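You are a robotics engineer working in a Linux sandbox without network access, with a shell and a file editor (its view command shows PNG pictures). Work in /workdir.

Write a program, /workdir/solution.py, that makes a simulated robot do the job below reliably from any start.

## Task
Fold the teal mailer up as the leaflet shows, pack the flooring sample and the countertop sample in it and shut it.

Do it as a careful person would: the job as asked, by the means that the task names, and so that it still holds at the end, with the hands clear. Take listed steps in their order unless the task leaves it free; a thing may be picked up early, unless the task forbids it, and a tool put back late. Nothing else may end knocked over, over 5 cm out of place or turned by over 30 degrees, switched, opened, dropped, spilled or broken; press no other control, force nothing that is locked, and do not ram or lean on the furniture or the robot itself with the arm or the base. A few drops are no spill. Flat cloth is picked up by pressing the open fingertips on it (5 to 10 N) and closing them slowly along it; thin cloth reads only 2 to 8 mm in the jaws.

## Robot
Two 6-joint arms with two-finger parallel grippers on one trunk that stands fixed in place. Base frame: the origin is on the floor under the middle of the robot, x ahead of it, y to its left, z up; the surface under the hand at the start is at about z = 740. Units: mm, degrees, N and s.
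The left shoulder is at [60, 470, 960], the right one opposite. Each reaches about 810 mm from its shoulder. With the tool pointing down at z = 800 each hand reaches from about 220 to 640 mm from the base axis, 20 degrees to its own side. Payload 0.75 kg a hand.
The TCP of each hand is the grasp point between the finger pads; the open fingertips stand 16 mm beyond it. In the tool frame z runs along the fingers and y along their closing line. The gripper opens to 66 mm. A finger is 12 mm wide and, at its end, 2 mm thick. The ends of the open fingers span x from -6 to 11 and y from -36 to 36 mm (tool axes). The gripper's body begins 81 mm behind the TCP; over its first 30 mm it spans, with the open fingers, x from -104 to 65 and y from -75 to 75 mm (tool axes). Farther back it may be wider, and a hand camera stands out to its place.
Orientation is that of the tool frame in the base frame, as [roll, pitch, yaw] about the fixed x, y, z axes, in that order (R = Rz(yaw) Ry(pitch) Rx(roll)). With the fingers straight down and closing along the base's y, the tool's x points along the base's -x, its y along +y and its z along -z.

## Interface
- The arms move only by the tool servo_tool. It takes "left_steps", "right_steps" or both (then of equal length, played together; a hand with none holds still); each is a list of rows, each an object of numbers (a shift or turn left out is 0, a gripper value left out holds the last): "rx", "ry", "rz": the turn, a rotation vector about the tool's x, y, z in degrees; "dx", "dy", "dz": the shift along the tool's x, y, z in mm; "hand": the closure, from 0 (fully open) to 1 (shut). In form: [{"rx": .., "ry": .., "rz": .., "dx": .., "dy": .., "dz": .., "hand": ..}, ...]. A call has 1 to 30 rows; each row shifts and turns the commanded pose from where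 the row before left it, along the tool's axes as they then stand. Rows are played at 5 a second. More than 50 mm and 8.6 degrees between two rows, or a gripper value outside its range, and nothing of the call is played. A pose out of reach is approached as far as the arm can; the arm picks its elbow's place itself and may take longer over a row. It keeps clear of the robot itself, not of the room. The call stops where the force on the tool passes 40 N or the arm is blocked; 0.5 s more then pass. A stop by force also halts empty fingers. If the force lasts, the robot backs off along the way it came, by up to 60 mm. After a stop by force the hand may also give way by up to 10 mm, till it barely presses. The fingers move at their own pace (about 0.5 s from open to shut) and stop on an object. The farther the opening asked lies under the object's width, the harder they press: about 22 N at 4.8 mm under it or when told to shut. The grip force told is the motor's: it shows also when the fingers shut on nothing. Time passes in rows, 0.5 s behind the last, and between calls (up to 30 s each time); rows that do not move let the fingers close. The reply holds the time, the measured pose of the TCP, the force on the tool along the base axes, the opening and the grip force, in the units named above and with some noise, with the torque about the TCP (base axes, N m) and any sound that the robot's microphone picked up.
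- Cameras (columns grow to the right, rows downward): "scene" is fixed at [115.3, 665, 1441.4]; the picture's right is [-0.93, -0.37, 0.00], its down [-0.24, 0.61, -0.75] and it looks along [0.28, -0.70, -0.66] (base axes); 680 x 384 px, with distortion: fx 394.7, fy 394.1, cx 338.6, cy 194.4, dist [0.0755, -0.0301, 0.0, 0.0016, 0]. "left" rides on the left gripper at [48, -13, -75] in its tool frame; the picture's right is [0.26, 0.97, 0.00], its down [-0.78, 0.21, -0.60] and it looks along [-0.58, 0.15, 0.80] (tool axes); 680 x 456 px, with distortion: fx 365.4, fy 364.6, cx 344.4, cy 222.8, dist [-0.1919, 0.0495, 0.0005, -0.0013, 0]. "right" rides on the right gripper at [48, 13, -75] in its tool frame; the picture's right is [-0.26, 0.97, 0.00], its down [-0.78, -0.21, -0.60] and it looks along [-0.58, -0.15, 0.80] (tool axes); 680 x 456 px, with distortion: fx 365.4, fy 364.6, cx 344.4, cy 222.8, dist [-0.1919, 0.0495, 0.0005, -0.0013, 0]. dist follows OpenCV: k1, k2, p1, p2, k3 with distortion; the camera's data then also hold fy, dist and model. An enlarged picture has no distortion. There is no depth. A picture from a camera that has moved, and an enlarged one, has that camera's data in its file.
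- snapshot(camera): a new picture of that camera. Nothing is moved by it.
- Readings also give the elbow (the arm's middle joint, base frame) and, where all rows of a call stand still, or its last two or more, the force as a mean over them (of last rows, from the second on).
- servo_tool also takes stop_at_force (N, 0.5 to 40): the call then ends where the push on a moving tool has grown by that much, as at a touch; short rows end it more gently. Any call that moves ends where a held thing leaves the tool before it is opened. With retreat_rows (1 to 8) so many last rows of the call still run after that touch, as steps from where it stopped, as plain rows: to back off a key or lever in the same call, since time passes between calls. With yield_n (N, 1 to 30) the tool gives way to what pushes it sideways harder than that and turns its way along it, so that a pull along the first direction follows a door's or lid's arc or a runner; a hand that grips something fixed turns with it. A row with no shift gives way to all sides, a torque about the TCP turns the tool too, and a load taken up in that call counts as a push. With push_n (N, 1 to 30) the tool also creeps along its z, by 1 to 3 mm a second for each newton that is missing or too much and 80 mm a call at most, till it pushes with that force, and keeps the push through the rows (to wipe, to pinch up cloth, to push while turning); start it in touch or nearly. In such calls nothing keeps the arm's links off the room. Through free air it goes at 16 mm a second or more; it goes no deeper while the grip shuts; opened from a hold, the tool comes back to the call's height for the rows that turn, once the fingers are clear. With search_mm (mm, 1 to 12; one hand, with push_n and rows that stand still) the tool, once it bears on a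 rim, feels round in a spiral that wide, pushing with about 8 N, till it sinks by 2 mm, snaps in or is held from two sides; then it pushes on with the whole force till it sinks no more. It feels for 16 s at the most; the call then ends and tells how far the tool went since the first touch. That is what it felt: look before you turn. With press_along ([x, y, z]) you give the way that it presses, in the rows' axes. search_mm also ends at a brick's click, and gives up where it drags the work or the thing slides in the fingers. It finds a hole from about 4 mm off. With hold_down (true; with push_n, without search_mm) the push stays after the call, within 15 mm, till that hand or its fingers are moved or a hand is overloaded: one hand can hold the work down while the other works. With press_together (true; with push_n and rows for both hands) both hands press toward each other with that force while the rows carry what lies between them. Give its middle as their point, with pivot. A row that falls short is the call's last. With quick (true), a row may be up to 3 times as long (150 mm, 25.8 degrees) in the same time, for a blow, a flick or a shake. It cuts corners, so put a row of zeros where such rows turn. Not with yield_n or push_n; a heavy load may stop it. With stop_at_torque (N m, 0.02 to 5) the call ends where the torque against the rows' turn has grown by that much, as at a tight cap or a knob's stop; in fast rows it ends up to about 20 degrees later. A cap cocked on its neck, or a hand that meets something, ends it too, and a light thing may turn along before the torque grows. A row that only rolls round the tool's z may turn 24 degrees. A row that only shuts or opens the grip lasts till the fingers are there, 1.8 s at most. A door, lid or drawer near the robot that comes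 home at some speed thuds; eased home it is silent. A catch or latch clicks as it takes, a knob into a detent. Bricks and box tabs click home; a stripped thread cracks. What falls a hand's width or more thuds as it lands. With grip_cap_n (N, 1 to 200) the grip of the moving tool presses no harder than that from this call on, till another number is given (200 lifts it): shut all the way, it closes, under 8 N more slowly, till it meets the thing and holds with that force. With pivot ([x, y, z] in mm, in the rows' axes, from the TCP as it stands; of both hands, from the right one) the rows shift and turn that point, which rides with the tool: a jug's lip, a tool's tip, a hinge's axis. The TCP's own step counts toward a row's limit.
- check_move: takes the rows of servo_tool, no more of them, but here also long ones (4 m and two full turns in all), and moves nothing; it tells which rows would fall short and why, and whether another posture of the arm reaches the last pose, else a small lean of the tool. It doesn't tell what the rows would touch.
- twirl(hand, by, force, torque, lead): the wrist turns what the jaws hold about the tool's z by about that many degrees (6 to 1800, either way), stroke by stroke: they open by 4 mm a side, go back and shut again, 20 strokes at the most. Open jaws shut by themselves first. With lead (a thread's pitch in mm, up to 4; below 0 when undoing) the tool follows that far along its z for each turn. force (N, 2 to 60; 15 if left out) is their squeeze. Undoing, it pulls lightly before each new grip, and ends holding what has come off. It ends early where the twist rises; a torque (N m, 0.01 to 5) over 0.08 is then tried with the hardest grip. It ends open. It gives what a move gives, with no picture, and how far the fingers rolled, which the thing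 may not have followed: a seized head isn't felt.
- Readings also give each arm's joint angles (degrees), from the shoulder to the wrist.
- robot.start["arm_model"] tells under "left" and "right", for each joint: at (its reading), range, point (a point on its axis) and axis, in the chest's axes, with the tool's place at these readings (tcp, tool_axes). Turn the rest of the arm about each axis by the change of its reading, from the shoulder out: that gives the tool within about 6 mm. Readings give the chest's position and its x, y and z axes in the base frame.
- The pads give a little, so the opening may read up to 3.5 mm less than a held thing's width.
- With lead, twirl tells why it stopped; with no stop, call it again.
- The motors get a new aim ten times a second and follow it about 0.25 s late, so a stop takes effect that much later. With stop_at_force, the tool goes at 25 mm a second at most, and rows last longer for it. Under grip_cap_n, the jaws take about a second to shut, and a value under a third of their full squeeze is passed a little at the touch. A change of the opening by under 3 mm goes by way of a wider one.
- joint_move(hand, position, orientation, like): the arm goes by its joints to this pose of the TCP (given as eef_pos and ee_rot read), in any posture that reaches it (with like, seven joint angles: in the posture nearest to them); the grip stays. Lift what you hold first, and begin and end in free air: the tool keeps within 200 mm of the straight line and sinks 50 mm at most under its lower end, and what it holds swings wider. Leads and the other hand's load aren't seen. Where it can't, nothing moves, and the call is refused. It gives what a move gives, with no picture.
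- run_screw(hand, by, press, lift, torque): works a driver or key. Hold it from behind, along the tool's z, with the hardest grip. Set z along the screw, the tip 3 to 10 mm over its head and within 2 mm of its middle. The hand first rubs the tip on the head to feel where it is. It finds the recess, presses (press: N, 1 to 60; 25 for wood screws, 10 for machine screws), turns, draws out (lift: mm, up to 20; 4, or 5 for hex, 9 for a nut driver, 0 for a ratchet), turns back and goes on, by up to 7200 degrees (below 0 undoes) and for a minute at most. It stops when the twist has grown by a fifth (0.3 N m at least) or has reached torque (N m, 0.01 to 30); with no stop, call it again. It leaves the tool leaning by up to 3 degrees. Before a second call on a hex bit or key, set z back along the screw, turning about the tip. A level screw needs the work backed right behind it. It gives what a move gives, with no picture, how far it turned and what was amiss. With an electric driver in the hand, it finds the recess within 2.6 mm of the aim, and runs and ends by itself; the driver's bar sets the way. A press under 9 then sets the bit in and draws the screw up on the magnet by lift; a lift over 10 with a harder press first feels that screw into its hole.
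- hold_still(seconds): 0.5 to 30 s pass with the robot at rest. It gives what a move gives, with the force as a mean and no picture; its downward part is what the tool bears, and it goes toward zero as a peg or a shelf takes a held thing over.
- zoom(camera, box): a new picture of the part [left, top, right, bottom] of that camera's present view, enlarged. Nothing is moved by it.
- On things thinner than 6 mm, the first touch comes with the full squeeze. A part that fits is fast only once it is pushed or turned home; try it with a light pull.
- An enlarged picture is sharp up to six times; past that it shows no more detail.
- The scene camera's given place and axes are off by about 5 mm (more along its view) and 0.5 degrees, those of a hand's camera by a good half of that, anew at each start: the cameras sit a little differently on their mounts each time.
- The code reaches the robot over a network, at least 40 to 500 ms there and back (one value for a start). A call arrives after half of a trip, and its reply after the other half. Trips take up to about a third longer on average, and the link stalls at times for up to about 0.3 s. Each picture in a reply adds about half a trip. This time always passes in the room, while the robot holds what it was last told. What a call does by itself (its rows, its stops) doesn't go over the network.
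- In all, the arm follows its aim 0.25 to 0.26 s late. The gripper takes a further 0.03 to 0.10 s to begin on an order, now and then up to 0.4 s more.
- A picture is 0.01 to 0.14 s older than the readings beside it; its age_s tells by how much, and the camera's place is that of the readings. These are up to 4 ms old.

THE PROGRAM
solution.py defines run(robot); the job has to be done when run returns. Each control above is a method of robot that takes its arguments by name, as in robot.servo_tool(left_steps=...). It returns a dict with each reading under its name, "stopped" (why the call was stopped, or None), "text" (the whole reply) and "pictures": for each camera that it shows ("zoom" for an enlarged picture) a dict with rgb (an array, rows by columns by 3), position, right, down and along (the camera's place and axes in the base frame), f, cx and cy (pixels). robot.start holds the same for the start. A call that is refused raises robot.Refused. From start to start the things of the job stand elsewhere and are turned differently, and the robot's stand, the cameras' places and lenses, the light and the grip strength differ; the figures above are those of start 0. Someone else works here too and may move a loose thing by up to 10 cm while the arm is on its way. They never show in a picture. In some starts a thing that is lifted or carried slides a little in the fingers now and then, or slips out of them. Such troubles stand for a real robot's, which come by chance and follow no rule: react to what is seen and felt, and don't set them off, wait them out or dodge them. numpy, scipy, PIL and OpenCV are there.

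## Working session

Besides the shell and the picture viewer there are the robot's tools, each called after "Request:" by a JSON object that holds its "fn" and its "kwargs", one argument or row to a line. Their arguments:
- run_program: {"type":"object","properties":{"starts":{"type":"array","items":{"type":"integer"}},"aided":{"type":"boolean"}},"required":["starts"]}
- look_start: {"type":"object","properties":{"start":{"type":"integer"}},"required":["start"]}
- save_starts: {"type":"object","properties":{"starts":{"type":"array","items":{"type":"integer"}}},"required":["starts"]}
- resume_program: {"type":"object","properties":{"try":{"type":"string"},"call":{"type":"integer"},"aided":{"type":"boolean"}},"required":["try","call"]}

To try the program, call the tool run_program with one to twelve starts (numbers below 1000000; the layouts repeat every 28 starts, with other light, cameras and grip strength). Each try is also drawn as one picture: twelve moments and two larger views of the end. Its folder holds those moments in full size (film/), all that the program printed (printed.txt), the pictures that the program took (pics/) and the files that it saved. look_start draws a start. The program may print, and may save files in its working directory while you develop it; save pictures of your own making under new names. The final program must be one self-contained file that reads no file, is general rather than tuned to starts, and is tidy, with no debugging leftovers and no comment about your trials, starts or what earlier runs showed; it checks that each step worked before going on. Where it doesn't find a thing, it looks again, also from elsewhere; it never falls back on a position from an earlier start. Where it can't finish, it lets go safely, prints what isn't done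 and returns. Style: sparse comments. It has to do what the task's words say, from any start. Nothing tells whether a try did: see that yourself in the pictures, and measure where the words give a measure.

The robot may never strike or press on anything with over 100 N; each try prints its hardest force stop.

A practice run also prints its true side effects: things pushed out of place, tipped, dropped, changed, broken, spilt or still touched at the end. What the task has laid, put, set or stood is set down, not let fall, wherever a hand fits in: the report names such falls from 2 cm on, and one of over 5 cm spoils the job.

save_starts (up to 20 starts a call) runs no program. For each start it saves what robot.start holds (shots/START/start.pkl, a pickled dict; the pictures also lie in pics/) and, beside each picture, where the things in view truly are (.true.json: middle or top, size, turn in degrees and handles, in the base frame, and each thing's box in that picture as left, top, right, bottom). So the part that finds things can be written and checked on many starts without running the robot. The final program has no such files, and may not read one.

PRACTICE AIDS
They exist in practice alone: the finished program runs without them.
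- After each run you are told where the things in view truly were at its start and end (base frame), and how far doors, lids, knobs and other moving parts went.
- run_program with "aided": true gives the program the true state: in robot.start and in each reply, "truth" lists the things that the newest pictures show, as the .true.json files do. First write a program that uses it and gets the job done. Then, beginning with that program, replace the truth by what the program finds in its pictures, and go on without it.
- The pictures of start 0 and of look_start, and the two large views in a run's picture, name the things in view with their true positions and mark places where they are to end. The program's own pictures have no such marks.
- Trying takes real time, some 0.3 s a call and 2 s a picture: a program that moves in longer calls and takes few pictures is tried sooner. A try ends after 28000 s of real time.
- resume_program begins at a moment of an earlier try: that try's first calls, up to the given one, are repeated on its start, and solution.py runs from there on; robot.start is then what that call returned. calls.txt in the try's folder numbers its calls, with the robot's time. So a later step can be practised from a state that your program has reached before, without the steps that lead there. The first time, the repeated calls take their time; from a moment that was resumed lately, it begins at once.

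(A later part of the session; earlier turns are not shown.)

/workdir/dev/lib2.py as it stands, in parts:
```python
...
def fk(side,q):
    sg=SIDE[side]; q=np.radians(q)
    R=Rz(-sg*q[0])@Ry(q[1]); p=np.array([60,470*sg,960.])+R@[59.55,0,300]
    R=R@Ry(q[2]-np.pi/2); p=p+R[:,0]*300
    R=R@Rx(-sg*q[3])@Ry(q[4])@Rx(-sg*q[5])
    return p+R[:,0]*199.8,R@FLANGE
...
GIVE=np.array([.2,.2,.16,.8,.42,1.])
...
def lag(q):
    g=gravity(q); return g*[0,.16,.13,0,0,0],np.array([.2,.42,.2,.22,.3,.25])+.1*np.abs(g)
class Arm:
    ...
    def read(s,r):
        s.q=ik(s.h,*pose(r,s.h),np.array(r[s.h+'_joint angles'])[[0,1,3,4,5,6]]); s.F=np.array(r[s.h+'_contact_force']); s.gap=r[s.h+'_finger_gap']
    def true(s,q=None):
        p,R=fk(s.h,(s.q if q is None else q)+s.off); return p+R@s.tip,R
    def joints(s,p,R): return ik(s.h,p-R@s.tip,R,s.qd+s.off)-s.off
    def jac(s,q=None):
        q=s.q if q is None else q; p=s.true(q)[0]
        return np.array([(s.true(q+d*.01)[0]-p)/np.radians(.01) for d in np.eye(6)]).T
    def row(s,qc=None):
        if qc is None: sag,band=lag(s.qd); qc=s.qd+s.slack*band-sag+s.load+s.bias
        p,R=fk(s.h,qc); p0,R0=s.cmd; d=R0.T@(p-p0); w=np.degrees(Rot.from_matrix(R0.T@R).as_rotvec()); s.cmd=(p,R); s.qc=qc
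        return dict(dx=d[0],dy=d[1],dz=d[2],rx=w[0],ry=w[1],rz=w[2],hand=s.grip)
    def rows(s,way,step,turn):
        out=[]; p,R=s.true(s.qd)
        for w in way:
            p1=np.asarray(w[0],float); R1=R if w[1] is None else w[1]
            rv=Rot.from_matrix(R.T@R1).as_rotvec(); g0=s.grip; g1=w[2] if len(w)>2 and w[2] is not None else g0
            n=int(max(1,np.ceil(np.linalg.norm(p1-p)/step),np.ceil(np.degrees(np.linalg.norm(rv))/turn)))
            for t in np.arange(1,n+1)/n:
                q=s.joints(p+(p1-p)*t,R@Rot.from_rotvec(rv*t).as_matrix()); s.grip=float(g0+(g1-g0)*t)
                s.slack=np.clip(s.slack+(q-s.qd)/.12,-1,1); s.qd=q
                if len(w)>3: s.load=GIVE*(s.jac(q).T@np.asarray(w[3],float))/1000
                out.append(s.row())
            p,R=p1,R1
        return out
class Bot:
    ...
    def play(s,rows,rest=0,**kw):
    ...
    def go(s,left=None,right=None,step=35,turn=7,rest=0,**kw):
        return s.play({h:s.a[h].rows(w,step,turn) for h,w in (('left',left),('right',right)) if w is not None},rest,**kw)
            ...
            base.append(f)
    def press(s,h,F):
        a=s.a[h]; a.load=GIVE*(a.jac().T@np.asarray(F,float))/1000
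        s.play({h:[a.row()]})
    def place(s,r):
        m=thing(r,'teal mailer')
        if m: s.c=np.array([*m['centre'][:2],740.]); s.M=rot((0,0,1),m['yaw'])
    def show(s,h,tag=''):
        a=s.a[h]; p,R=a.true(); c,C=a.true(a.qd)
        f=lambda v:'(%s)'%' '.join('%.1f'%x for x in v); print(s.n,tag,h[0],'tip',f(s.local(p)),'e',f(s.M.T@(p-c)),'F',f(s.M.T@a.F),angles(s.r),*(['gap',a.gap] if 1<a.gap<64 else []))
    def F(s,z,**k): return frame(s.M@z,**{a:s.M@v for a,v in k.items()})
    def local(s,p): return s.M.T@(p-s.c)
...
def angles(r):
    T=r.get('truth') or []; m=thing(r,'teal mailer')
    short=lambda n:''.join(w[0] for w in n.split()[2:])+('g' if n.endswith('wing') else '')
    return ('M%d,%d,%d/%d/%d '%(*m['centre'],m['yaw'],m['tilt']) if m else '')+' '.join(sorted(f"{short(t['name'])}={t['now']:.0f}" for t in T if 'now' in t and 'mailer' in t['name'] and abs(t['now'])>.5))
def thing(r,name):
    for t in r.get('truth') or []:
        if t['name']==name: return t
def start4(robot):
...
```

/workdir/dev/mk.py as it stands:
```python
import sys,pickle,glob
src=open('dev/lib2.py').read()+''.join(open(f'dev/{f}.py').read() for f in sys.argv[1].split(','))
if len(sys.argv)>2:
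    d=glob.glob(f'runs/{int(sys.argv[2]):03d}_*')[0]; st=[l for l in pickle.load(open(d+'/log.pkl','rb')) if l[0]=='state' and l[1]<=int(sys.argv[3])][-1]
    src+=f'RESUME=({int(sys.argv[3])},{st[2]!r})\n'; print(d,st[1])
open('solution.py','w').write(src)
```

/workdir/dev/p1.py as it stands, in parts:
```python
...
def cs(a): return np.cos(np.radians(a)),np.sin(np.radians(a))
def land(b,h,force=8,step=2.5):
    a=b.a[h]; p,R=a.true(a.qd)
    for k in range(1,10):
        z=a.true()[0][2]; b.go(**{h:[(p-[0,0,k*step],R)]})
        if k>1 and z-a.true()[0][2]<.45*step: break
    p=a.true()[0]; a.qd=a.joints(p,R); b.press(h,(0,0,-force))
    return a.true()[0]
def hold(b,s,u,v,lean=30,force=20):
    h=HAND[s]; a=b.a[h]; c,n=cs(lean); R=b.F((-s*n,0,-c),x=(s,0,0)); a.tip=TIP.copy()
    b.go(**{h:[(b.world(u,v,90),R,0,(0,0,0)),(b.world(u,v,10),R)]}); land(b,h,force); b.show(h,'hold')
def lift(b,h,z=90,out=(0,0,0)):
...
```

Request:
{"fn": "resume_program", "kwargs": {
  "try": "runs/016_start4",
  "call": 15,
  "aided": true
}}

```text
start 4: the program ran to its end; ended at 25 s after 6 calls; force stops 0; side effects: mailer is still touched; mailer back is still touched; picture: runs/018_start4/film.png
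truly, at the start (base frame, mm): teal mailer middle [339.0, 38.0, 741.0], turned -89.0 degrees; flooring sample middle [428.0, -337.0, 748.0], turned 99.0 degrees; teal mailer inside top [343.0, 38.0, 743.0], turned -89.0 degrees; countertop sample middle [332.0, 350.0, 748.0], turned 54.0 degrees; teal mailer left back ear middle [425.0, 155.0, 741.0], turned to 0.0 degrees (shut 90.0, open 0.0); teal mailer left wall top middle [337.0, 200.0, 741.0], turned to 0.0 degrees (shut 90.0, open 0.0); teal mailer left inner wall middle [336.0, 235.0, 741.0], turned to 0.0 degrees (shut 90.0, open 0.0); teal mailer left outer wall middle [337.0, 164.0, 741.0], turned to -0.0 degrees (shut 90.0, open 0.0); teal mailer left lid wing middle [514.0, 147.0, 741.0], turned to 0.0 degrees (shut 90.0, open 0.0); teal mailer right wall top middle [341.0, -124.0, 741.0], turned to 0.0 degrees (shut 90.0, open 0.0); teal mailer back wall middle [428.0, 40.0, 741.0], turned to -0.0 degrees (shut 90.0, open 0.0); teal mailer right outer wall middle [341.0, -88.0, 741.0], turned to -0.0 degrees (shut 90.0, open 0.0); teal mailer right inner wall middle [342.0, -159.0, 741.0], turned to 0.0 degrees (shut 90.0, open 0.0); teal mailer left front ear middle [250.0, 152.0, 741.0], turned to -0.0 degrees (shut 90.0, open 0.0); teal mailer lid middle [515.0, 41.0, 741.0], turned to -0.0 degrees (shut 90.0, open 0.0); teal mailer right front ear middle [253.0, -78.0, 741.0], turned to -0.0 degrees (shut 90.0, open 0.0)
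truly, at the end (base frame, mm): teal mailer middle [341.0, 36.0, 741.0], turned -89.0 degrees; flooring sample middle [428.0, -337.0, 748.0], turned 99.0 degrees; teal mailer inside top [345.0, 36.0, 743.0], turned -89.0 degrees; countertop sample middle [332.0, 350.0, 748.0], turned 54.0 degrees; teal mailer right back ear middle [431.0, -77.0, 742.0], turned to 0.1 degrees (shut 90.0, open 0.0); teal mailer back wall middle [430.0, 38.0, 741.0], turned to 0.0 degrees (shut 90.0, open 0.0); teal mailer left back ear middle [426.0, 153.0, 742.0], turned to 0.0 degrees (shut 90.0, open 0.0); teal mailer right outer wall middle [344.0, -90.0, 742.0], turned to 0.0 degrees (shut 90.0, open 0.0); teal mailer right lid wing middle [520.0, -66.0, 742.0], turned to 0.0 degrees (shut 90.0, open 0.0); teal mailer left outer wall middle [338.0, 162.0, 742.0], turned to 0.4 degrees (shut 90.0, open 0.0); teal mailer right wall top middle [345.0, -126.0, 742.0], turned to -0.0 degrees (shut 90.0, open 0.0); teal mailer right inner wall middle [346.0, -161.0, 742.0], turned to -0.0 degrees (shut 90.0, open 0.0); teal mailer front wall middle [252.0, 34.0, 742.0], turned to 0.1 degrees (shut 90.0, open 0.0); teal mailer lid middle [517.0, 40.0, 742.0], turned to 0.0 degrees (shut 90.0, open 0.0); teal mailer left lid wing middle [515.0, 146.0, 742.0], turned to 0.0 degrees (shut 90.0, open 0.0); teal mailer left front ear middle [251.0, 149.0, 742.0], turned to 0.0 degrees (shut 90.0, open 0.0)
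truly, parts that move: teal mailer left back ear turns from 90 (shut) to 0 (open) degrees: 0 at the start, 0 to 0 on the way, 0 at the end; teal mailer left wall top turns from 90 (shut) to 0 (open) degrees: 0 at the start, 0 to 0 on the way, 0 at the end; teal mailer left inner wall turns from 90 (shut) to 0 (open) degrees: 0 at the start, 0 to 0 on the way, -0 at the end; teal mailer left outer wall turns from 90 (shut) to 0 (open) degrees: -0 at the start, -0 to 0.4 on the way, 0.4 at the end; teal mailer left lid wing turns from 90 (shut) to 0 (open) degrees: 0 at the start, 0 to 0 on the way, 0 at the end; teal mailer right wall top turns from 90 (shut) to 0 (open) degrees: 0 at the start, 0 to 0 on the way, -0 at the end; teal mailer back wall turns from 90 (shut) to 0 (open) degrees: -0 at the start, -0 to -0 on the way, 0 at the end; teal mailer right outer wall turns from 90 (shut) to 0 (open) degrees: -0 at the start, -0 to -0 on the way, 0 at the end
16 1 r tip (140.7 91.7 -1.4) e (0.1 3.7 0.8) F (1.3 9.4 -6.4) M341,36,741/-89/0 rbe=1
[-1.  -1.   1.  -0.5 -0.1 -1. ] [  80. -284.   -3.   66.   44.   56.] [ 83. -26. -38.  99.  23.   5.]
17 2 r tip (140.7 91.3 -0.7) e (0.1 3.3 0.6) F (2.2 6.4 -6.8) M341,36,741/-89/0 rbe=2
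[-1.  -1.   1.  -1.   0.3  0.2] [  83. -286.   -8.   33.   47.  104.] [ 83. -25. -38.  99.  22.   5.]
18 4 r tip (140.3 91.2 1.8) e (-0.2 3.2 1.4) F (1.1 7.5 -5.7) M341,36,741/-89/0 rbe=3
[-0.9 -1.   1.  -1.   1.   1. ] [  83. -276.   -4.   42.   71.   36.] [ 83. -23. -37.  98.  22.   5.]
19 6 r tip (140.0 91.5 3.6) e (-0.4 3.5 1.4) F (0.8 8.8 -5.8) M341,36,741/-89/0 rbe=5
[-0.8 -1.   1.  -1.   1.   1. ] [  87. -276.   -2.   21.   74.   46.] [ 82. -21. -36.  97.  21.   4.]
20 9 r tip (134.5 83.7 6.4) e (-5.5 -4.3 1.5) F (-2.2 2.0 -5.2) M341,36,741/-89/0 
[-0.5 -1.   0.9 -1.   1.   1. ] [  23. -275.  -11.    7.   -6.   33.] [ 82. -17. -34.  95.  20.   4.]
21 12 r tip (132.3 83.7 10.5) e (-7.2 -4.3 3.1) F (-1.5 2.5 -6.2) M341,36,741/-89/0 
[-0.  -1.   0.7 -1.   1.   1. ] [  14. -257.  -23.  -18.    8.   43.] [ 81. -14. -33.  93.  18.   4.]
real 8
```

```bash
cd /workdir && cat > dev/e10.py <<'E'
def ang(b,name):
    t=thing(b.r,'teal mailer '+name); return t['now'] if t else -99
def main(robot):
    b=start4(robot); W=b.world; F=b.F; h='right'; a=b.a[h]; a.tip=np.array([5.5,-34,16]); M=lambda *v:b.M@np.array(v,float); up=np.array([0,0,1.])
    b.press('left',(0,0,-26)); b.place(b.r)
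    for name,v in (('right back ear',85),('right front ear',-85)):
      for tilt,load,over,close in ((20,11,0,0),(20,20,0,0),(20,8,8,0),(40,20,0,0),(40,8,8,0),(45,6,0,.45),(20,6,0,.35),(30,14,0,.3)):
        if v<0 and tilt>30: continue
        b.place(b.r); c,n=cs(tilt); R=F((-n,0,-c),x=(0,-1,0)); n=M(1,0,0)
        b.go(right=[(W(151,v,25),R,0,(0,0,0)),(W(151,v,3),R)]); H=W(90,v,0); H[2]=land(b,h,1)[2]
        b.go(right=[(H+n*48,R,0,-up-6*n)],step=3); H=a.true()[0]-50*n; r=50-over
        b.go(right=[(H+n*r,R,0,-up-load*n)],step=3); out=[]
        for th in (2,4,6,8,10,12):
            c,s=cs(th); b.go(right=[(H+n*(r-50+50*c)+up*s*50*(.3 if close else 1),R,close*th/12,-load*n)],step=1); out.append(ang(b,name))
        print(name,tilt,load,over,close,np.array(out),b.local(a.true()[0]),b.M.T@a.F,angles(b.r).split()[0])
        b.go(right=[(H+n*r,R,0,-up*3-load*n)],step=2); b.go(right=[(H+n*62+up*2,R,0,(0,0,0))])
E
python3 dev/mk.py p1,e10 16 6
```

```text
runs/016_start4 6
```

Request:
{"fn": "resume_program", "kwargs": {
  "try": "runs/016_start4",
  "call": 6,
  "aided": true
}}

```text
start 4: the program ran to its end; ended at 278 s after 232 calls; force stops 1, the hardest at 40 N; side effects: mailer is still touched; picture: runs/019_start4/film.png
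truly, at the start (base frame, mm): teal mailer middle [339.0, 38.0, 741.0], turned -89.0 degrees; flooring sample middle [428.0, -337.0, 748.0], turned 99.0 degrees; teal mailer inside top [343.0, 38.0, 743.0], turned -89.0 degrees; countertop sample middle [332.0, 350.0, 748.0], turned 54.0 degrees; teal mailer left back ear middle [425.0, 155.0, 741.0], turned to 0.0 degrees (shut 90.0, open 0.0); teal mailer left wall top middle [337.0, 200.0, 741.0], turned to 0.0 degrees (shut 90.0, open 0.0); teal mailer left inner wall middle [336.0, 235.0, 741.0], turned to 0.0 degrees (shut 90.0, open 0.0); teal mailer left outer wall middle [337.0, 164.0, 741.0], turned to -0.0 degrees (shut 90.0, open 0.0); teal mailer left lid wing middle [514.0, 147.0, 741.0], turned to 0.0 degrees (shut 90.0, open 0.0); teal mailer right wall top middle [341.0, -124.0, 741.0], turned to 0.0 degrees (shut 90.0, open 0.0); teal mailer back wall middle [428.0, 40.0, 741.0], turned to -0.0 degrees (shut 90.0, open 0.0); teal mailer right outer wall middle [341.0, -88.0, 741.0], turned to -0.0 degrees (shut 90.0, open 0.0); teal mailer right inner wall middle [342.0, -159.0, 741.0], turned to 0.0 degrees (shut 90.0, open 0.0); teal mailer left front ear middle [250.0, 152.0, 741.0], turned to -0.0 degrees (shut 90.0, open 0.0); teal mailer lid middle [515.0, 41.0, 741.0], turned to -0.0 degrees (shut 90.0, open 0.0); teal mailer right front ear middle [253.0, -78.0, 741.0], turned to -0.0 degrees (shut 90.0, open 0.0)
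truly, at the end (base frame, mm): teal mailer middle [343.0, 36.0, 741.0], turned -88.0 degrees; flooring sample middle [428.0, -337.0, 748.0], turned 99.0 degrees; teal mailer inside top [347.0, 36.0, 743.0], turned -88.0 degrees; countertop sample middle [332.0, 350.0, 748.0], turned 54.0 degrees; teal mailer right front ear middle [259.0, -82.0, 742.0], turned to -0.0 degrees (shut 90.0, open 0.0); teal mailer back wall middle [432.0, 39.0, 741.0], turned to 0.0 degrees (shut 90.0, open 0.0); teal mailer right outer wall middle [347.0, -90.0, 742.0], turned to 0.0 degrees (shut 90.0, open 0.0); teal mailer right wall top middle [349.0, -126.0, 742.0], turned to -0.0 degrees (shut 90.0, open 0.0); teal mailer left back ear middle [426.0, 154.0, 742.0], turned to 0.0 degrees (shut 90.0, open 0.0); teal mailer left outer wall middle [338.0, 162.0, 742.0], turned to 0.3 degrees (shut 90.0, open 0.0); teal mailer right inner wall middle [350.0, -161.0, 742.0], turned to -0.0 degrees (shut 90.0, open 0.0); teal mailer front wall middle [254.0, 33.0, 742.0], turned to 0.1 degrees (shut 90.0, open 0.0); teal mailer lid middle [519.0, 43.0, 741.0], turned to -0.0 degrees (shut 90.0, open 0.0); teal mailer left wall top middle [337.0, 198.0, 742.0], turned to -0.1 degrees (shut 90.0, open 0.0); teal mailer right back ear middle [434.0, -76.0, 742.0], turned to 0.6 degrees (shut 90.0, open 0.0); teal mailer left lid wing middle [515.0, 148.0, 742.0], turned to 0.0 degrees (shut 90.0, open 0.0)
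truly, parts that move: teal mailer left back ear turns from 90 (shut) to 0 (open) degrees: 0 at the start, 0 to 0 on the way, 0 at the end; teal mailer left wall top turns from 90 (shut) to 0 (open) degrees: 0 at the start, -0.1 to 0 on the way, -0.1 at the end; teal mailer left inner wall turns from 90 (shut) to 0 (open) degrees: 0 at the start, 0 to 0 on the way, -0 at the end; teal mailer left outer wall turns from 90 (shut) to 0 (open) degrees: -0 at the start, -0 to 0.5 on the way, 0.3 at the end; teal mailer left lid wing turns from 90 (shut) to 0 (open) degrees: 0 at the start, 0 to 0 on the way, 0 at the end; teal mailer right wall top turns from 90 (shut) to 0 (open) degrees: 0 at the start, 0 to 0 on the way, -0 at the end; teal mailer back wall turns from 90 (shut) to 0 (open) degrees: -0 at the start, -0 to -0 on the way, 0 at the end; teal mailer right outer wall turns from 90 (shut) to 0 (open) degrees: -0 at the start, -0 to 0.2 on the way, 0 at the end
right back ear 20 11 0 0 [0. 0. 0. 0. 0. 0.] [115.   83.7  17.4] [-1.4  1.8 -6.2] M340,36,741/-89/0
right back ear 20 20 0 0 [0. 0. 0. 0. 0. 0.] [106.1  81.3  22. ] [ 0.3 -0.9 -5.6] M340,36,741/-89/0
right back ear 20 8 8 0 [0. 0. 0. 0. 0. 0.] [109.3  84.3  15.3] [ 0.3  0.3 -5.4] M340,36,741/-89/0
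  !! stopped in row 3 (left hand): the force on the tool passed its limit at 40 N (the readings are from after the stop); the commanded pose is now the measured one []
right back ear 40 20 0 0 [0.5 0.5 0.5 0.5 0.5 0.5] [121.   87.4  26.2] [ 0.7 -1.  -4.8] M342,36,741/-88/0
right back ear 40 8 8 0 [0.5 0.5 0.5 0.5 0.5 0.5] [108.7  88.3  38.7] [-0.7  1.7 -4.6] M342,36,741/-88/0
right back ear 45 6 0 0.45 [0.5 0.5 0.5 0.5 0.5 0.5] [120.4  86.8  28.4] [ 0.2  0.8 -5.3] M342,36,741/-88/0
right back ear 20 6 0 0.35 [0.8 0.7 0.7 0.7 0.7 0.7] [116.3  88.4  34.1] [-0.9  2.4 -3.6] M342,36,741/-88/0
right back ear 30 14 0 0.3 [0.7 0.7 0.7 0.7 0.7 0.7] [110.6  87.3  38. ] [-0.1  1.2 -4.2] M342,36,741/-88/0
right front ear 20 11 0 0 [0. 0. 0. 0. 0. 0.] [117.1 -76.9  32.5] [-0.  -1.2 -5.9] M342,36,741/-88/0
right front ear 20 20 0 0 [0. 0. 0. 0. 0. 0.] [109.3 -76.   37.3] [ 1.2 -0.  -6.5] M342,36,741/-88/0
right front ear 20 8 8 0 [-0. -0. -0. -0. -0. -0.] [111.7 -77.3  32.7] [ 0.1  0.7 -5.8] M342,36,741/-88/0
right front ear 20 6 0 0.35 [-0. -0. -0. -0. -0. -0.] [120.2 -75.9  23.3] [-2.6  1.7 -4.7] M343,36,741/-88/0
right front ear 30 14 0 0.3 [-0. -0. -0. -0. -0. -0.] [117.2 -77.7  24.1] [-2.7  1.5 -4.8] M343,36,741/-88/0
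real 396
```

```bash
cd /workdir && cat > dev/b3.py <<'E'
import sys,pickle,glob,numpy as np
exec(open('dev/lib2.py').read())
h=sys.argv[2]; lo,hi=int(sys.argv[3]),int(sys.argv[4])
for l in pickle.load(open(glob.glob(f'runs/{int(sys.argv[1]):03d}_*')[0]+'/log.pkl','rb')):
    if l[0]=='state' and lo<=l[1]<=hi:
        A,c,M=pickle.loads(l[2]); a=Arm.__new__(Arm); vars(a).update(A[h])
        np.set_printoptions(precision=1); print(l[1],M.T@(a.true()[0]-c),M.T@(a.true(a.qd)[0]-c),'F',M.T@a.F,'slack',a.slack,'qc-q',np.round(100*(a.qc-a.q)))
E
python3 dev/b3.py 19 right 7 30
```

```text
7 [235.1  52.1 198.8] [234.   51.3 201. ] F [ 0.5 -0.2  2.2] slack [-1.  1.  1. -1. -1. -1.] qc-q [ -9.  -2. -35.  -8.  20.  -8.]
8 [149.6  85.7   4.8] [151.  85.   3.] F [ 1.3 -2.9  3.5] slack [-1.  1.  0.  1. -1. -1.] qc-q [-34.  22. -67.  21.  27. -29.]
9 [149.9  85.2   1.5] [151.   85.    0.5] F [ 3.2 -4.7  3.7] slack [-1.  1. -0.  1. -1. -1.] qc-q [-28.  14. -74.   3.  22. -24.]
10 [150.2  84.9  -3. ] [151.  85.  -2.] F [ 4.  -6.4  3. ] slack [-1.   1.  -0.1  1.  -1.  -1. ] qc-q [-27. -12. -70.  -3.  23.  -8.]
11 [150.5  85.5  -3.7] [151.   85.   -4.5] F [ 6.4 -9.1  5.5] slack [-1.   1.  -0.2  1.  -1.  -1. ] qc-q [-17.   2. -62.   1. -15. -12.]
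12 [150.3  85.8  -3.7] [150.5  85.5  -3.7] F [ 8.6 -8.9  6.7] slack [-1.   1.  -0.2  1.  -1.  -1. ] qc-q [-15.  13. -82. -19.  19.  12.]
13 [130.5  84.2  -0.6] [138.   85.   -3.7] F [ 6.9 -7.7  3.4] slack [ 1.  1. -1. -1.  1.  1.] qc-q [  5.  -6. -79.   1.  49.  14.]
14 [118.2  82.2   5.2] [130.5  84.2  -0.6] F [ 7.5 -8.5  2.1] slack [ 1.  1. -1. -1.  1.  1.] qc-q [  6.   2. -97.  11.  70.   7.]
15 [116.6  81.7   8.2] [130.5  84.2   1.1] F [-0.5  0.7 -2.7] slack [ 1.  -0.7 -1.  -1.   1.   1. ] qc-q [   3. -241.  -36.   -1.  -15.   16.]
16 [115.2  83.5  12.4] [130.4  84.2   2.9] F [-5.5  6.5 -4.2] slack [ 1. -1. -1. -1.  1.  1.] qc-q [  -2. -260.  -33.   13.   19.    4.]
17 [115.   83.7  12.8] [130.2  84.2   4.6] F [-2.3  3.1 -4.5] slack [ 1. -1. -1. -1.  1.  1.] qc-q [   3. -275.  -37.   -8.   40.   29.]
18 [114.4  84.5  15.7] [130.   84.2   6.3] F [-3.4  3.2 -4.9] slack [ 1. -1. -1. -1.  1.  1.] qc-q [   5. -262.  -39.  -15.   56.   40.]
19 [114.9  84.   16.9] [129.8  84.2   8. ] F [-2.3  3.2 -5.4] slack [ 1. -1. -1. -1.  1.  1.] qc-q [   8. -260.  -52.  -13.   52.   40.]
20 [115.   83.7  17.4] [129.4  84.2   9.8] F [-1.4  1.8 -6.2] slack [ 1. -1. -1. -1.  1.  1.] qc-q [  10. -273.  -52.  -12.   51.   41.]
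21 [117.8  80.3   2.6] [130.5  84.2  -0.6] F [-2.1  2.3  3.1] slack [ 0.2  1.   1.   1.  -1.  -1. ] qc-q [-16.   4.  -6.  -6.  27.  34.]
22 [140.   86.3   1.5] [142.5  84.2   1.4] F [-7.5  8.3 -4.8] slack [-1. -1.  1.  1. -1. -1.] qc-q [ -28. -292.   61.   24.   -6.  -48.]
23 [150.1  86.3   4.4] [151.  85.   3.] F [-1.7  2.4  3.4] slack [-1.  1.  1.  1. -1. -1.] qc-q [-24.  14.  -8.  18.  25. -17.]
24 [150.4  86.1   1.1] [151.   85.    0.5] F [-1.1  1.4  1.8] slack [-1.   1.   0.9  1.  -1.  -1. ] qc-q [-25.   8. -16.  26.  31. -22.]
25 [151.3  84.8  -2.7] [151.  85.  -2.] F [ 1.1 -1.3  3.2] slack [-1.   1.   0.9  1.  -1.  -1. ] qc-q [-24.  -2. -27.  25.  12. -27.]
26 [151.4  85.   -3.7] [151.   85.   -4.5] F [ 5.2 -6.2  5.8] slack [-1.   1.   0.7  1.  -1.  -1. ] qc-q [-22.  14. -32.  32.  -5. -35.]
27 [151.4  85.   -3.7] [151.4  85.   -3.7] F [ 5.4 -6.2  8.4] slack [-1.   1.   0.7  1.  -1.  -1. ] qc-q [-22.   6.  -9.  24. -13. -34.]
28 [130.6  84.9   0. ] [138.   85.   -3.7] F [ 7.4 -7.8  3.1] slack [ 1.  1. -1. -1.  1.  1.] qc-q [ 15.  -5. -69. -13.  37.  40.]
29 [107.8  81.1  10.7] [130.6  84.9   0. ] F [ 7.3 -8.5  2.2] slack [ 1.  1. -1. -1.  1.  1.] qc-q [ -2. -16. -57.  37.  49.  -9.]
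30 [107.1  79.6  11.4] [130.6  84.9   1.8] F [-2.2  1.4 -4.2] slack [ 1.  -0.7 -1.  -1.   1.   1. ] qc-q [  -3. -258.  -54.   -7.   28.   21.]
```

```bash
cd /workdir
cat > dev/e10.py <<'E'
def ang(b,name):
    t=thing(b.r,'teal mailer '+name); return t['now'] if t else -99
def main(robot):
    b=start4(robot); W=b.world; F=b.F; h='right'; a=b.a[h]; a.tip=np.array([5.5,-34,16]); M=lambda *v:b.M@np.array(v,float); up=np.array([0,0,1.])
    b.place(b.r); z=-3.5
    for name,v in (('right back ear',85),):
      for tilt,load,over,close in ((15,10,0,0),(15,18,0,0),(15,5,9,0),(15,6,0,.3),(40,18,0,0),(40,5,9,0),(45,6,0,.45)):
        b.place(b.r); c,n=cs(tilt); R=F((-n,0,-c),x=(0,-1,0)); n=M(1,0,0)
        b.go(right=[(W(151,v,20),R,0,(0,0,0)),(W(151,v,z+3),R),(W(151,v,z),R,0,-4*up)]); z=a.true()[0][2]-740; H=W(90,v,z)
        b.go(right=[(H+n*47,R,0,-3*up)],step=3); e=b.local(a.true()[0]); H=a.true()[0]-50*n; r=50-over
        b.go(right=[(H+n*r,R,0,-2*up-load*n)],step=3); out=[]
        for th in (4,8,13):
            c,s=cs(th); b.go(right=[(H+n*(r-50+50*c)+up*s*50*(.3 if close else 1),R,close*th/13,-load*n)],step=1); out.append(ang(b,name))
        print(tilt,load,over,close,'edge',e,np.array(out),b.local(a.true()[0]),angles(b.r).split()[0])
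        b.go(right=[(H+n*r,R,0,-up*3-load*n)],step=3); b.go(right=[(H+n*62+up*2,R,0,(0,0,0))])
E
python3 dev/mk.py p1,e10 16 6
```

```text
runs/016_start4 6
```

Request:
{"fn": "resume_program", "kwargs": {
  "try": "runs/016_start4",
  "call": 6,
  "aided": true
}}

```text
start 4: the program ran to its end; ended at 92 s after 56 calls; force stops 1, the hardest at 40 N; side effects: mailer is still touched; picture: runs/020_start4/film.png
truly, at the start (base frame, mm): teal mailer middle [339.0, 38.0, 741.0], turned -89.0 degrees; flooring sample middle [428.0, -337.0, 748.0], turned 99.0 degrees; teal mailer inside top [343.0, 38.0, 743.0], turned -89.0 degrees; countertop sample middle [332.0, 350.0, 748.0], turned 54.0 degrees; teal mailer left back ear middle [425.0, 155.0, 741.0], turned to 0.0 degrees (shut 90.0, open 0.0); teal mailer left wall top middle [337.0, 200.0, 741.0], turned to 0.0 degrees (shut 90.0, open 0.0); teal mailer left inner wall middle [336.0, 235.0, 741.0], turned to 0.0 degrees (shut 90.0, open 0.0); teal mailer left outer wall middle [337.0, 164.0, 741.0], turned to -0.0 degrees (shut 90.0, open 0.0); teal mailer left lid wing middle [514.0, 147.0, 741.0], turned to 0.0 degrees (shut 90.0, open 0.0); teal mailer right wall top middle [341.0, -124.0, 741.0], turned to 0.0 degrees (shut 90.0, open 0.0); teal mailer back wall middle [428.0, 40.0, 741.0], turned to -0.0 degrees (shut 90.0, open 0.0); teal mailer right outer wall middle [341.0, -88.0, 741.0], turned to -0.0 degrees (shut 90.0, open 0.0); teal mailer right inner wall middle [342.0, -159.0, 741.0], turned to 0.0 degrees (shut 90.0, open 0.0); teal mailer left front ear middle [250.0, 152.0, 741.0], turned to -0.0 degrees (shut 90.0, open 0.0); teal mailer lid middle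 [515.0, 41.0, 741.0], turned to -0.0 degrees (shut 90.0, open 0.0); teal mailer right front ear middle [253.0, -78.0, 741.0], turned to -0.0 degrees (shut 90.0, open 0.0)
truly, at the end (base frame, mm): teal mailer middle [346.0, 46.0, 741.0], turned -82.0 degrees; flooring sample middle [428.0, -337.0, 748.0], turned 99.0 degrees; teal mailer inside top [350.0, 46.0, 743.0], turned -82.0 degrees; countertop sample middle [332.0, 350.0, 748.0], turned 54.0 degrees; teal mailer back wall middle [434.0, 59.0, 742.0], turned to 0.0 degrees (shut 90.0, open 0.0); teal mailer right back ear middle [449.0, -55.0, 745.0], turned to 7.1 degrees (shut 90.0, open 0.0); teal mailer left back ear middle [416.0, 172.0, 742.0], turned to 0.0 degrees (shut 90.0, open 0.0); teal mailer right lid wing middle [536.0, -34.0, 742.0], turned to 0.0 degrees (shut 90.0, open 0.0); teal mailer left outer wall middle [327.0, 170.0, 742.0], turned to 0.0 degrees (shut 90.0, open 0.0); teal mailer right outer wall middle [364.0, -79.0, 742.0], turned to 0.0 degrees (shut 90.0, open 0.0); teal mailer right wall top middle [369.0, -115.0, 742.0], turned to -0.0 degrees (shut 90.0, open 0.0); teal mailer lid middle [520.0, 71.0, 742.0], turned to -0.0 degrees (shut 90.0, open 0.0); teal mailer front wall middle [258.0, 33.0, 742.0], turned to 0.2 degrees (shut 90.0, open 0.0); teal mailer right inner wall middle [374.0, -150.0, 742.0], turned to -0.0 degrees (shut 90.0, open 0.0); teal mailer left wall top middle [322.0, 206.0, 742.0], turned to -0.0 degrees (shut 90.0, open 0.0); teal mailer left lid wing middle [505.0, 176.0, 742.0], turned to 0.0 degrees (shut 90.0, open 0.0)
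truly, parts that move: teal mailer left back ear turns from 90 (shut) to 0 (open) degrees: 0 at the start, 0 to 0 on the way, 0 at the end; teal mailer left wall top turns from 90 (shut) to 0 (open) degrees: 0 at the start, 0 to 0 on the way, -0 at the end; teal mailer left inner wall turns from 90 (shut) to 0 (open) degrees: 0 at the start, 0 to 0 on the way, -0 at the end; teal mailer left outer wall turns from 90 (shut) to 0 (open) degrees: -0 at the start, -0 to 0.6 on the way, 0 at the end; teal mailer left lid wing turns from 90 (shut) to 0 (open) degrees: 0 at the start, 0 to 0 on the way, 0 at the end; teal mailer right wall top turns from 90 (shut) to 0 (open) degrees: 0 at the start, -0.1 to 0 on the way, -0 at the end; teal mailer back wall turns from 90 (shut) to 0 (open) degrees: -0 at the start, -0 to -0 on the way, 0 at the end; teal mailer right outer wall turns from 90 (shut) to 0 (open) degrees: -0 at the start, -0 to 0.2 on the way, 0 at the end
15 10 0 0 edge [143.3  87.6  -4. ] [3.8 7.6 1.5] [139.4  91.5  10.1] M342,36,741/-88/0
15 18 0 0 edge [142.8  87.3  -4. ] [ 6.4 11.8 19.3] [137.4  92.4  13.8] M344,37,741/-87/0
15 5 9 0 edge [143.2  87.1  -4.2] [ 4.5  8.3 15.1] [139.1  92.9   6.9] M346,37,741/-85/0
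  !! stopped in row 2 (left hand): the force on the tool passed its limit at 40 N (the readings are from after the stop); the commanded pose is now the measured one []
15 6 0 0.3 edge [142.1  87.7  -4. ] [4.  4.7 7.1] [127.   90.6  15.4] M346,45,741/-82/0
40 18 0 0 edge [132.   87.1  14.7] [7.1 7.1 7.1] [106.6  84.   46.8] M346,45,741/-82/0
40 5 9 0 edge [132.8  86.1  20.8] [7.1 7.1 7.1] [110.8  88.1  47.9] M346,45,741/-82/0
45 6 0 0.45 edge [132.8  87.3  26.7] [7.1 7.1 7.1] [119.8  90.1  46.3] M346,46,741/-82/0
real 110
```

```bash
cd /workdir && python3 - <<'E'
s=open('dev/lib2.py').read()
s=s.replace('''                s.slack=np.clip(s.slack+(q-s.qd)/.12,-1,1); s.qd=q
                if len(w)>3: s.load=GIVE*(s.jac(q).T@np.asarray(w[3],float))/1000
''','''                load=s.load if len(w)<4 else GIVE*(s.jac(q).T@np.asarray(w[3],float))/1000
                s.slack=np.clip(s.slack+(q-s.qd+load-s.load)/.12,-1,1); s.qd=q; s.load=load
''')
s=s.replace('''    def row(s,qc=None):''','''    def rebase(s):
        p=s.true()[0]; s.qd=s.joints(p,s.true(s.qd)[1]); return p
    def resync(s):
        sag,band=lag(s.q); s.cmd=fk(s.h,s.q+s.slack*band-sag+s.load); s.bias=np.zeros(6)
    def row(s,qc=None):''')
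s=s.replace('''        a=s.a[h]; a.load=GIVE*(a.jac().T@np.asarray(F,float))/1000
        s.play({h:[a.row()]})''','''        s.go(**{h:[(*s.a[h].true(s.a[h].qd),None,F)]})''')
open('dev/lib2.py','w').write(s)
s=open('dev/p1.py').read()
s=s.replace("p=a.true()[0]; a.qd=a.joints(p,R); b.press","a.rebase(); b.press")
open('dev/p1.py','w').write(s)
E
cat > dev/e10.py <<'E'
def ang(b,name):
    t=thing(b.r,'teal mailer '+name); return t['now'] if t else -99
def main(robot):
    b=start4(robot); W=b.world; F=b.F; h='right'; a=b.a[h]; a.tip=np.array([5.5,-34,16]); M=lambda *v:b.M@np.array(v,float); up=np.array([0,0,1.])
    b.place(b.r); z=-3.5; b.press('left',(0,0,-14)); b.show('left')
    for name,v,z in (('right back ear',85,-3.5),('right front ear',-85,-2)):
      for tilt,load in ((15,4),(15,7),(15,10),(35,7)):
        b.place(b.r); c,n=cs(tilt); R=F((-n,0,-c),x=(0,-1,0)); n=M(1,0,0)
        b.go(right=[(W(151,v,20),R,0,(0,0,0)),(W(151,v,z+3),R),(W(151,v,z),R,0,-4*up)]); H=W(90,v,a.true()[0][2]-740)
        b.go(right=[(H+n*47,R,0,-3*up)],step=3); e=b.local(a.true()[0]); H=a.rebase()-50*n
        b.press(h,-2*up-load*n); out=[]
        for th in (4,8,13):
            c,s=cs(th); b.go(right=[(H+50*(n*c+up*s),R,0,-load*(n*c+up*s))],step=1.5); out.append(ang(b,name))
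        print(tilt,load,'edge',e,np.array(out),b.local(a.true()[0]),angles(b.r).split()[0],b.a['left'].F)
        b.go(right=[(H+n*50,R,0,-up*3-load*n)],step=3); b.go(right=[(H+n*62+up*2,R,0,(0,0,0))])
E
python3 dev/mk.py p1,e10 16 6
```

```text
runs/016_start4 6
```

Request:
{"fn": "resume_program", "kwargs": {
  "try": "runs/016_start4",
  "call": 6,
  "aided": true
}}

```text
start 4: the program ran to its end; ended at 97 s after 65 calls; force stops 0; side effects: none; picture: runs/021_start4/film.png
truly, at the start (base frame, mm): teal mailer middle [339.0, 38.0, 741.0], turned -89.0 degrees; flooring sample middle [428.0, -337.0, 748.0], turned 99.0 degrees; teal mailer inside top [343.0, 38.0, 743.0], turned -89.0 degrees; countertop sample middle [332.0, 350.0, 748.0], turned 54.0 degrees; teal mailer left back ear middle [425.0, 155.0, 741.0], turned to 0.0 degrees (shut 90.0, open 0.0); teal mailer left wall top middle [337.0, 200.0, 741.0], turned to 0.0 degrees (shut 90.0, open 0.0); teal mailer left inner wall middle [336.0, 235.0, 741.0], turned to 0.0 degrees (shut 90.0, open 0.0); teal mailer left outer wall middle [337.0, 164.0, 741.0], turned to -0.0 degrees (shut 90.0, open 0.0); teal mailer left lid wing middle [514.0, 147.0, 741.0], turned to 0.0 degrees (shut 90.0, open 0.0); teal mailer right wall top middle [341.0, -124.0, 741.0], turned to 0.0 degrees (shut 90.0, open 0.0); teal mailer back wall middle [428.0, 40.0, 741.0], turned to -0.0 degrees (shut 90.0, open 0.0); teal mailer right outer wall middle [341.0, -88.0, 741.0], turned to -0.0 degrees (shut 90.0, open 0.0); teal mailer right inner wall middle [342.0, -159.0, 741.0], turned to 0.0 degrees (shut 90.0, open 0.0); teal mailer left front ear middle [250.0, 152.0, 741.0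], turned to -0.0 degrees (shut 90.0, open 0.0); teal mailer lid middle [515.0, 41.0, 741.0], turned to -0.0 degrees (shut 90.0, open 0.0); teal mailer right front ear middle [253.0, -78.0, 741.0], turned to -0.0 degrees (shut 90.0, open 0.0)
truly, at the end (base frame, mm): teal mailer middle [340.0, 70.0, 742.0], turned -85.0 degrees; flooring sample middle [428.0, -337.0, 748.0], turned 99.0 degrees; teal mailer inside top [344.0, 70.0, 743.0], turned -85.0 degrees; countertop sample middle [332.0, 350.0, 748.0], turned 54.0 degrees; teal mailer right front ear middle [261.0, -52.0, 742.0], turned to -0.0 degrees (shut 90.0, open 0.0); teal mailer back wall middle [428.0, 77.0, 741.0], turned to 0.0 degrees (shut 90.0, open 0.0); teal mailer right outer wall middle [350.0, -56.0, 742.0], turned to -0.0 degrees (shut 90.0, open 0.0); teal mailer right wall top middle [353.0, -92.0, 742.0], turned to 0.0 degrees (shut 90.0, open 0.0); teal mailer right inner wall middle [355.0, -127.0, 742.0], turned to -0.0 degrees (shut 90.0, open 0.0); teal mailer right back ear middle [436.0, -38.0, 742.0], turned to 0.0 degrees (shut 90.0, open 0.0); teal mailer left back ear middle [418.0, 192.0, 742.0], turned to 0.0 degrees (shut 90.0, open 0.0); teal mailer front wall middle [251.0, 63.0, 742.0], turned to -0.0 degrees (shut 90.0, open 0.0); teal mailer lid middle [515.0, 84.0, 742.0], turned to 0.0 degrees (shut 90.0, open 0.0); teal mailer left outer wall middle [329.0, 195.0, 742.0], turned to 0.0 degrees (shut 90.0, open 0.0); teal mailer right lid wing middle [524.0, -22.0, 742.0], turned to 0.0 degrees (shut 90.0, open 0.0); teal mailer left wall top middle [326.0, 231.0, 742.0], turned to -0.0 degrees (shut 90.0, open 0.0)
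truly, parts that move: teal mailer left back ear turns from 90 (shut) to 0 (open) degrees: 0 at the start, 0 to 0 on the way, 0 at the end; teal mailer left wall top turns from 90 (shut) to 0 (open) degrees: 0 at the start, 0 to 0 on the way, -0 at the end; teal mailer left inner wall turns from 90 (shut) to 0 (open) degrees: 0 at the start, 0 to 0 on the way, -0 at the end; teal mailer left outer wall turns from 90 (shut) to 0 (open) degrees: -0 at the start, -0 to -0 on the way, 0 at the end; teal mailer left lid wing turns from 90 (shut) to 0 (open) degrees: 0 at the start, 0 to 0 on the way, 0 at the end; teal mailer right wall top turns from 90 (shut) to 0 (open) degrees: 0 at the start, 0 to 0 on the way, 0 at the end; teal mailer back wall turns from 90 (shut) to 0 (open) degrees: -0 at the start, -0 to -0 on the way, 0 at the end; teal mailer right outer wall turns from 90 (shut) to 0 (open) degrees: -0 at the start, -0 to -0 on the way, -0 at the end
7  l tip (-26.4 43.2 4.6) e (1.1 0.8 -0.8) F (-1.2 -0.1 6.0) M340,36,741/-89/0 
15 4 edge [141.2  88.6  -3.9] [1.1 1.1 1.1] [133.   89.3  10.4] M341,39,741/-87/0 [ 0.9 -0.3 -0.8]
15 7 edge [139.6  88.2  -3.8] [1.3 1.2 1.2] [128.8  88.3  11. ] M341,47,741/-84/0 [ 1.  -1.2 -0.9]
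15 10 edge [139.1  87.8  -3.8] [1.2 1.2 1.2] [123.8  87.3  12.7] M339,56,741/-82/0 [0.1 0.  0.2]
35 7 edge [138.4  87.1  -3.6] [0. 0. 0.] [128.8  86.3  10.7] M338,60,742/-81/0 [-1.1 -0.2 -0.2]
15 4 edge [141.4 -82.1  -2.9] [0.1 0.1 0.1] [134.8 -80.9   9.7] M339,61,742/-83/0 [0.1 0.2 0.4]
15 7 edge [140.9 -82.4  -2.5] [0.1 0.1 0.1] [131.3 -80.2  12. ] M340,67,742/-84/0 [0.4 0.3 0.3]
15 10 edge [140.8 -82.1  -2.7] [0.1 0.1 0.1] [130.7 -82.1  11.5] M340,72,742/-85/0 [-1.1  0.7 -0.6]
35 7 edge [141.  -79.7  -1.7] [-0. -0. -0.] [134.2 -79.3  11.7] M340,71,742/-86/0 [0.5 0.5 0. ]
real 106
```

```bash
cd /workdir
python3 - <<'E'
s=open('dev/lib2.py').read()
s=s.replace("(q-s.qd+load-s.load)/.12","(q-s.qd+(load-s.load)*((load-s.load)*load>0))/.12")
s=s.replace('''    def press(s,h,F):''','''    def calm(s,h,keep=0):
        s.a[h].slack=s.a[h].slack*keep; s.play({h:[s.a[h].row()]})
    def press(s,h,F):''')
open('dev/lib2.py','w').write(s)
s=open('dev/p1.py').read()
s=s.replace("land(b,h,force); b.show","land(b,h,force); b.calm(h); b.show")
open('dev/p1.py','w').write(s)
E
sed -i "s/b.press('left',(0,0,-14))/b.calm('left')/" dev/e10.py
python3 dev/mk.py p1,e10 16 6
```

```text
runs/016_start4 6
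```

Request:
{"fn": "resume_program", "kwargs": {
  "try": "runs/016_start4",
  "call": 6,
  "aided": true
}}

```text
start 4: the program ran to its end; ended at 97 s after 65 calls; force stops 0; side effects: mailer is still touched; picture: runs/022_start4/film.png
truly, at the start (base frame, mm): teal mailer middle [339.0, 38.0, 741.0], turned -89.0 degrees; flooring sample middle [428.0, -337.0, 748.0], turned 99.0 degrees; teal mailer inside top [343.0, 38.0, 743.0], turned -89.0 degrees; countertop sample middle [332.0, 350.0, 748.0], turned 54.0 degrees; teal mailer left back ear middle [425.0, 155.0, 741.0], turned to 0.0 degrees (shut 90.0, open 0.0); teal mailer left wall top middle [337.0, 200.0, 741.0], turned to 0.0 degrees (shut 90.0, open 0.0); teal mailer left inner wall middle [336.0, 235.0, 741.0], turned to 0.0 degrees (shut 90.0, open 0.0); teal mailer left outer wall middle [337.0, 164.0, 741.0], turned to -0.0 degrees (shut 90.0, open 0.0); teal mailer left lid wing middle [514.0, 147.0, 741.0], turned to 0.0 degrees (shut 90.0, open 0.0); teal mailer right wall top middle [341.0, -124.0, 741.0], turned to 0.0 degrees (shut 90.0, open 0.0); teal mailer back wall middle [428.0, 40.0, 741.0], turned to -0.0 degrees (shut 90.0, open 0.0); teal mailer right outer wall middle [341.0, -88.0, 741.0], turned to -0.0 degrees (shut 90.0, open 0.0); teal mailer right inner wall middle [342.0, -159.0, 741.0], turned to 0.0 degrees (shut 90.0, open 0.0); teal mailer left front ear middle [250.0, 152.0, 741.0], turned to -0.0 degrees (shut 90.0, open 0.0); teal mailer lid middle [515.0, 41.0, 741.0], turned to -0.0 degrees (shut 90.0, open 0.0); teal mailer right front ear middle [253.0, -78.0, 741.0], turned to -0.0 degrees (shut 90.0, open 0.0)
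truly, at the end (base frame, mm): teal mailer middle [345.0, 41.0, 741.0], turned -85.0 degrees; flooring sample middle [428.0, -337.0, 748.0], turned 99.0 degrees; teal mailer inside top [349.0, 41.0, 743.0], turned -85.0 degrees; countertop sample middle [332.0, 350.0, 748.0], turned 54.0 degrees; teal mailer right front ear middle [268.0, -81.0, 742.0], turned to -0.0 degrees (shut 90.0, open 0.0); teal mailer back wall middle [434.0, 49.0, 741.0], turned to 0.0 degrees (shut 90.0, open 0.0); teal mailer right outer wall middle [356.0, -84.0, 742.0], turned to 0.0 degrees (shut 90.0, open 0.0); teal mailer right wall top middle [359.0, -120.0, 742.0], turned to -0.0 degrees (shut 90.0, open 0.0); teal mailer left back ear middle [423.0, 163.0, 742.0], turned to 0.0 degrees (shut 90.0, open 0.0); teal mailer right inner wall middle [362.0, -155.0, 742.0], turned to -0.0 degrees (shut 90.0, open 0.0); teal mailer left outer wall middle [335.0, 167.0, 742.0], turned to 0.0 degrees (shut 90.0, open 0.0); teal mailer front wall middle [257.0, 34.0, 742.0], turned to 0.0 degrees (shut 90.0, open 0.0); teal mailer lid middle [521.0, 56.0, 742.0], turned to -0.0 degrees (shut 90.0, open 0.0); teal mailer left wall top middle [332.0, 202.0, 742.0], turned to -0.0 degrees (shut 90.0, open 0.0); teal mailer right back ear middle [442.0, -66.0, 742.0], turned to 0.0 degrees (shut 90.0, open 0.0); teal mailer left lid wing middle [512.0, 162.0, 742.0], turned to 0.0 degrees (shut 90.0, open 0.0)
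truly, parts that move: teal mailer left back ear turns from 90 (shut) to 0 (open) degrees: 0 at the start, 0 to 0 on the way, 0 at the end; teal mailer left wall top turns from 90 (shut) to 0 (open) degrees: 0 at the start, 0 to 0 on the way, -0 at the end; teal mailer left inner wall turns from 90 (shut) to 0 (open) degrees: 0 at the start, 0 to 0 on the way, -0 at the end; teal mailer left outer wall turns from 90 (shut) to 0 (open) degrees: -0 at the start, -0 to 0.1 on the way, 0 at the end; teal mailer left lid wing turns from 90 (shut) to 0 (open) degrees: 0 at the start, 0 to 0 on the way, 0 at the end; teal mailer right wall top turns from 90 (shut) to 0 (open) degrees: 0 at the start, 0 to 0 on the way, -0 at the end; teal mailer back wall turns from 90 (shut) to 0 (open) degrees: -0 at the start, -0 to -0 on the way, 0 at the end; teal mailer right outer wall turns from 90 (shut) to 0 (open) degrees: -0 at the start, -0 to 0.1 on the way, 0 at the end
7  l tip (-27.4 42.9 4.3) e (0.1 0.5 -1.1) F (-0.3 0.7 14.8) M340,37,741/-89/0 
15 4 edge [142.5  87.6  -4. ] [ 4.4  8.3 13.2] [139.2  91.5   8.5] M341,38,741/-88/0 [ 2.5 -0.5 14.8]
15 7 edge [142.6  87.3  -4. ] [5.4 8.9 0. ] [132.9  86.9  10.9] M343,39,741/-87/0 [ 1.1  1.2 14.3]
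15 10 edge [142.4  87.7  -4. ] [6. 9. 0.] [129.5  86.1  10.3] M344,40,741/-85/0 [ 0.   4.7 15.6]
35 7 edge [142.7  90.8  -3.1] [ 3.4  7.5 12. ] [140.   94.5   9.6] M345,40,741/-84/0 [ 0.1  4.2 15.6]
15 4 edge [139.8 -82.7  -2.7] [1.1 3.9 9.4] [138.7 -81.3   6.4] M345,40,741/-84/0 [ 0.2  3.1 16.2]
15 7 edge [140.4 -82.7  -2.6] [1.5 5.  9.9] [138.2 -82.2   6.5] M345,40,741/-84/0 [ 0.4  5.1 15.9]
15 10 edge [139.1 -83.2  -2.5] [0.9 4.  8.7] [137.1 -83.6   5.7] M345,41,741/-85/0 [ 0.7  4.1 16.3]
35 7 edge [140.2 -80.5  -1.6] [2.  1.1 1.1] [133.  -79.5  12.6] M345,41,741/-85/0 [ 0.8  4.4 15.7]
real 132
```

```bash
cd /workdir && cat > dev/e10.py <<'E'
def ang(b,name):
    t=thing(b.r,'teal mailer '+name); return t['now'] if t else -99
def main(robot):
    b=start4(robot); W=b.world; F=b.F; h='right'; a=b.a[h]; a.tip=np.array([5.5,-34,16]); M=lambda *v:b.M@np.array(v,float); up=np.array([0,0,1.])
    b.place(b.r); z=-3.5; b.calm('left'); b.show('left')
    for name,v,z in (('right back ear',85,-3.5),):
      for tilt,load,ths,step in ((15,4,[6]*7,2),(15,9,[6]*7,2),(15,9,[13,13,13],4),(15,9,[13,13,13],12),(15,5,[13,13,13],4),(15,2,[13,13,13],4)):
        b.place(b.r); c,n=cs(tilt); R=F((-n,0,-c),x=(0,-1,0)); n=M(1,0,0)
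        b.go(right=[(W(151,v,20),R,0,(0,0,0)),(W(151,v,z+3),R),(W(151,v,z),R,0,-4*up)]); H=W(90,v,a.true()[0][2]-740)
        b.go(right=[(H+n*47,R,0,-3*up)],step=3); e=b.local(a.true()[0]); H=a.rebase()-50*n
        b.press(h,-2*up-load*n); out=[]; p=b.local(a.true()[0])
        for th in ths:
            c,s=cs(th); b.go(right=[(H+50*(n*c+up*s),R,0,-load*(n*c+up*s))],step=step); d=b.local(a.true()[0])-p; out.append('%.1f(%.1f %.1f %.1f)'%(ang(b,name),*d))
        print(tilt,load,step,*out,angles(b.r).split()[0],b.M.T@a.F)
        b.go(right=[(H+n*50,R,0,-up*3-load*n)],step=3); b.go(right=[(H+n*62+up*2,R,0,(0,0,0))])
E
python3 dev/mk.py p1,e10 16 6
```

```text
runs/016_start4 6
```

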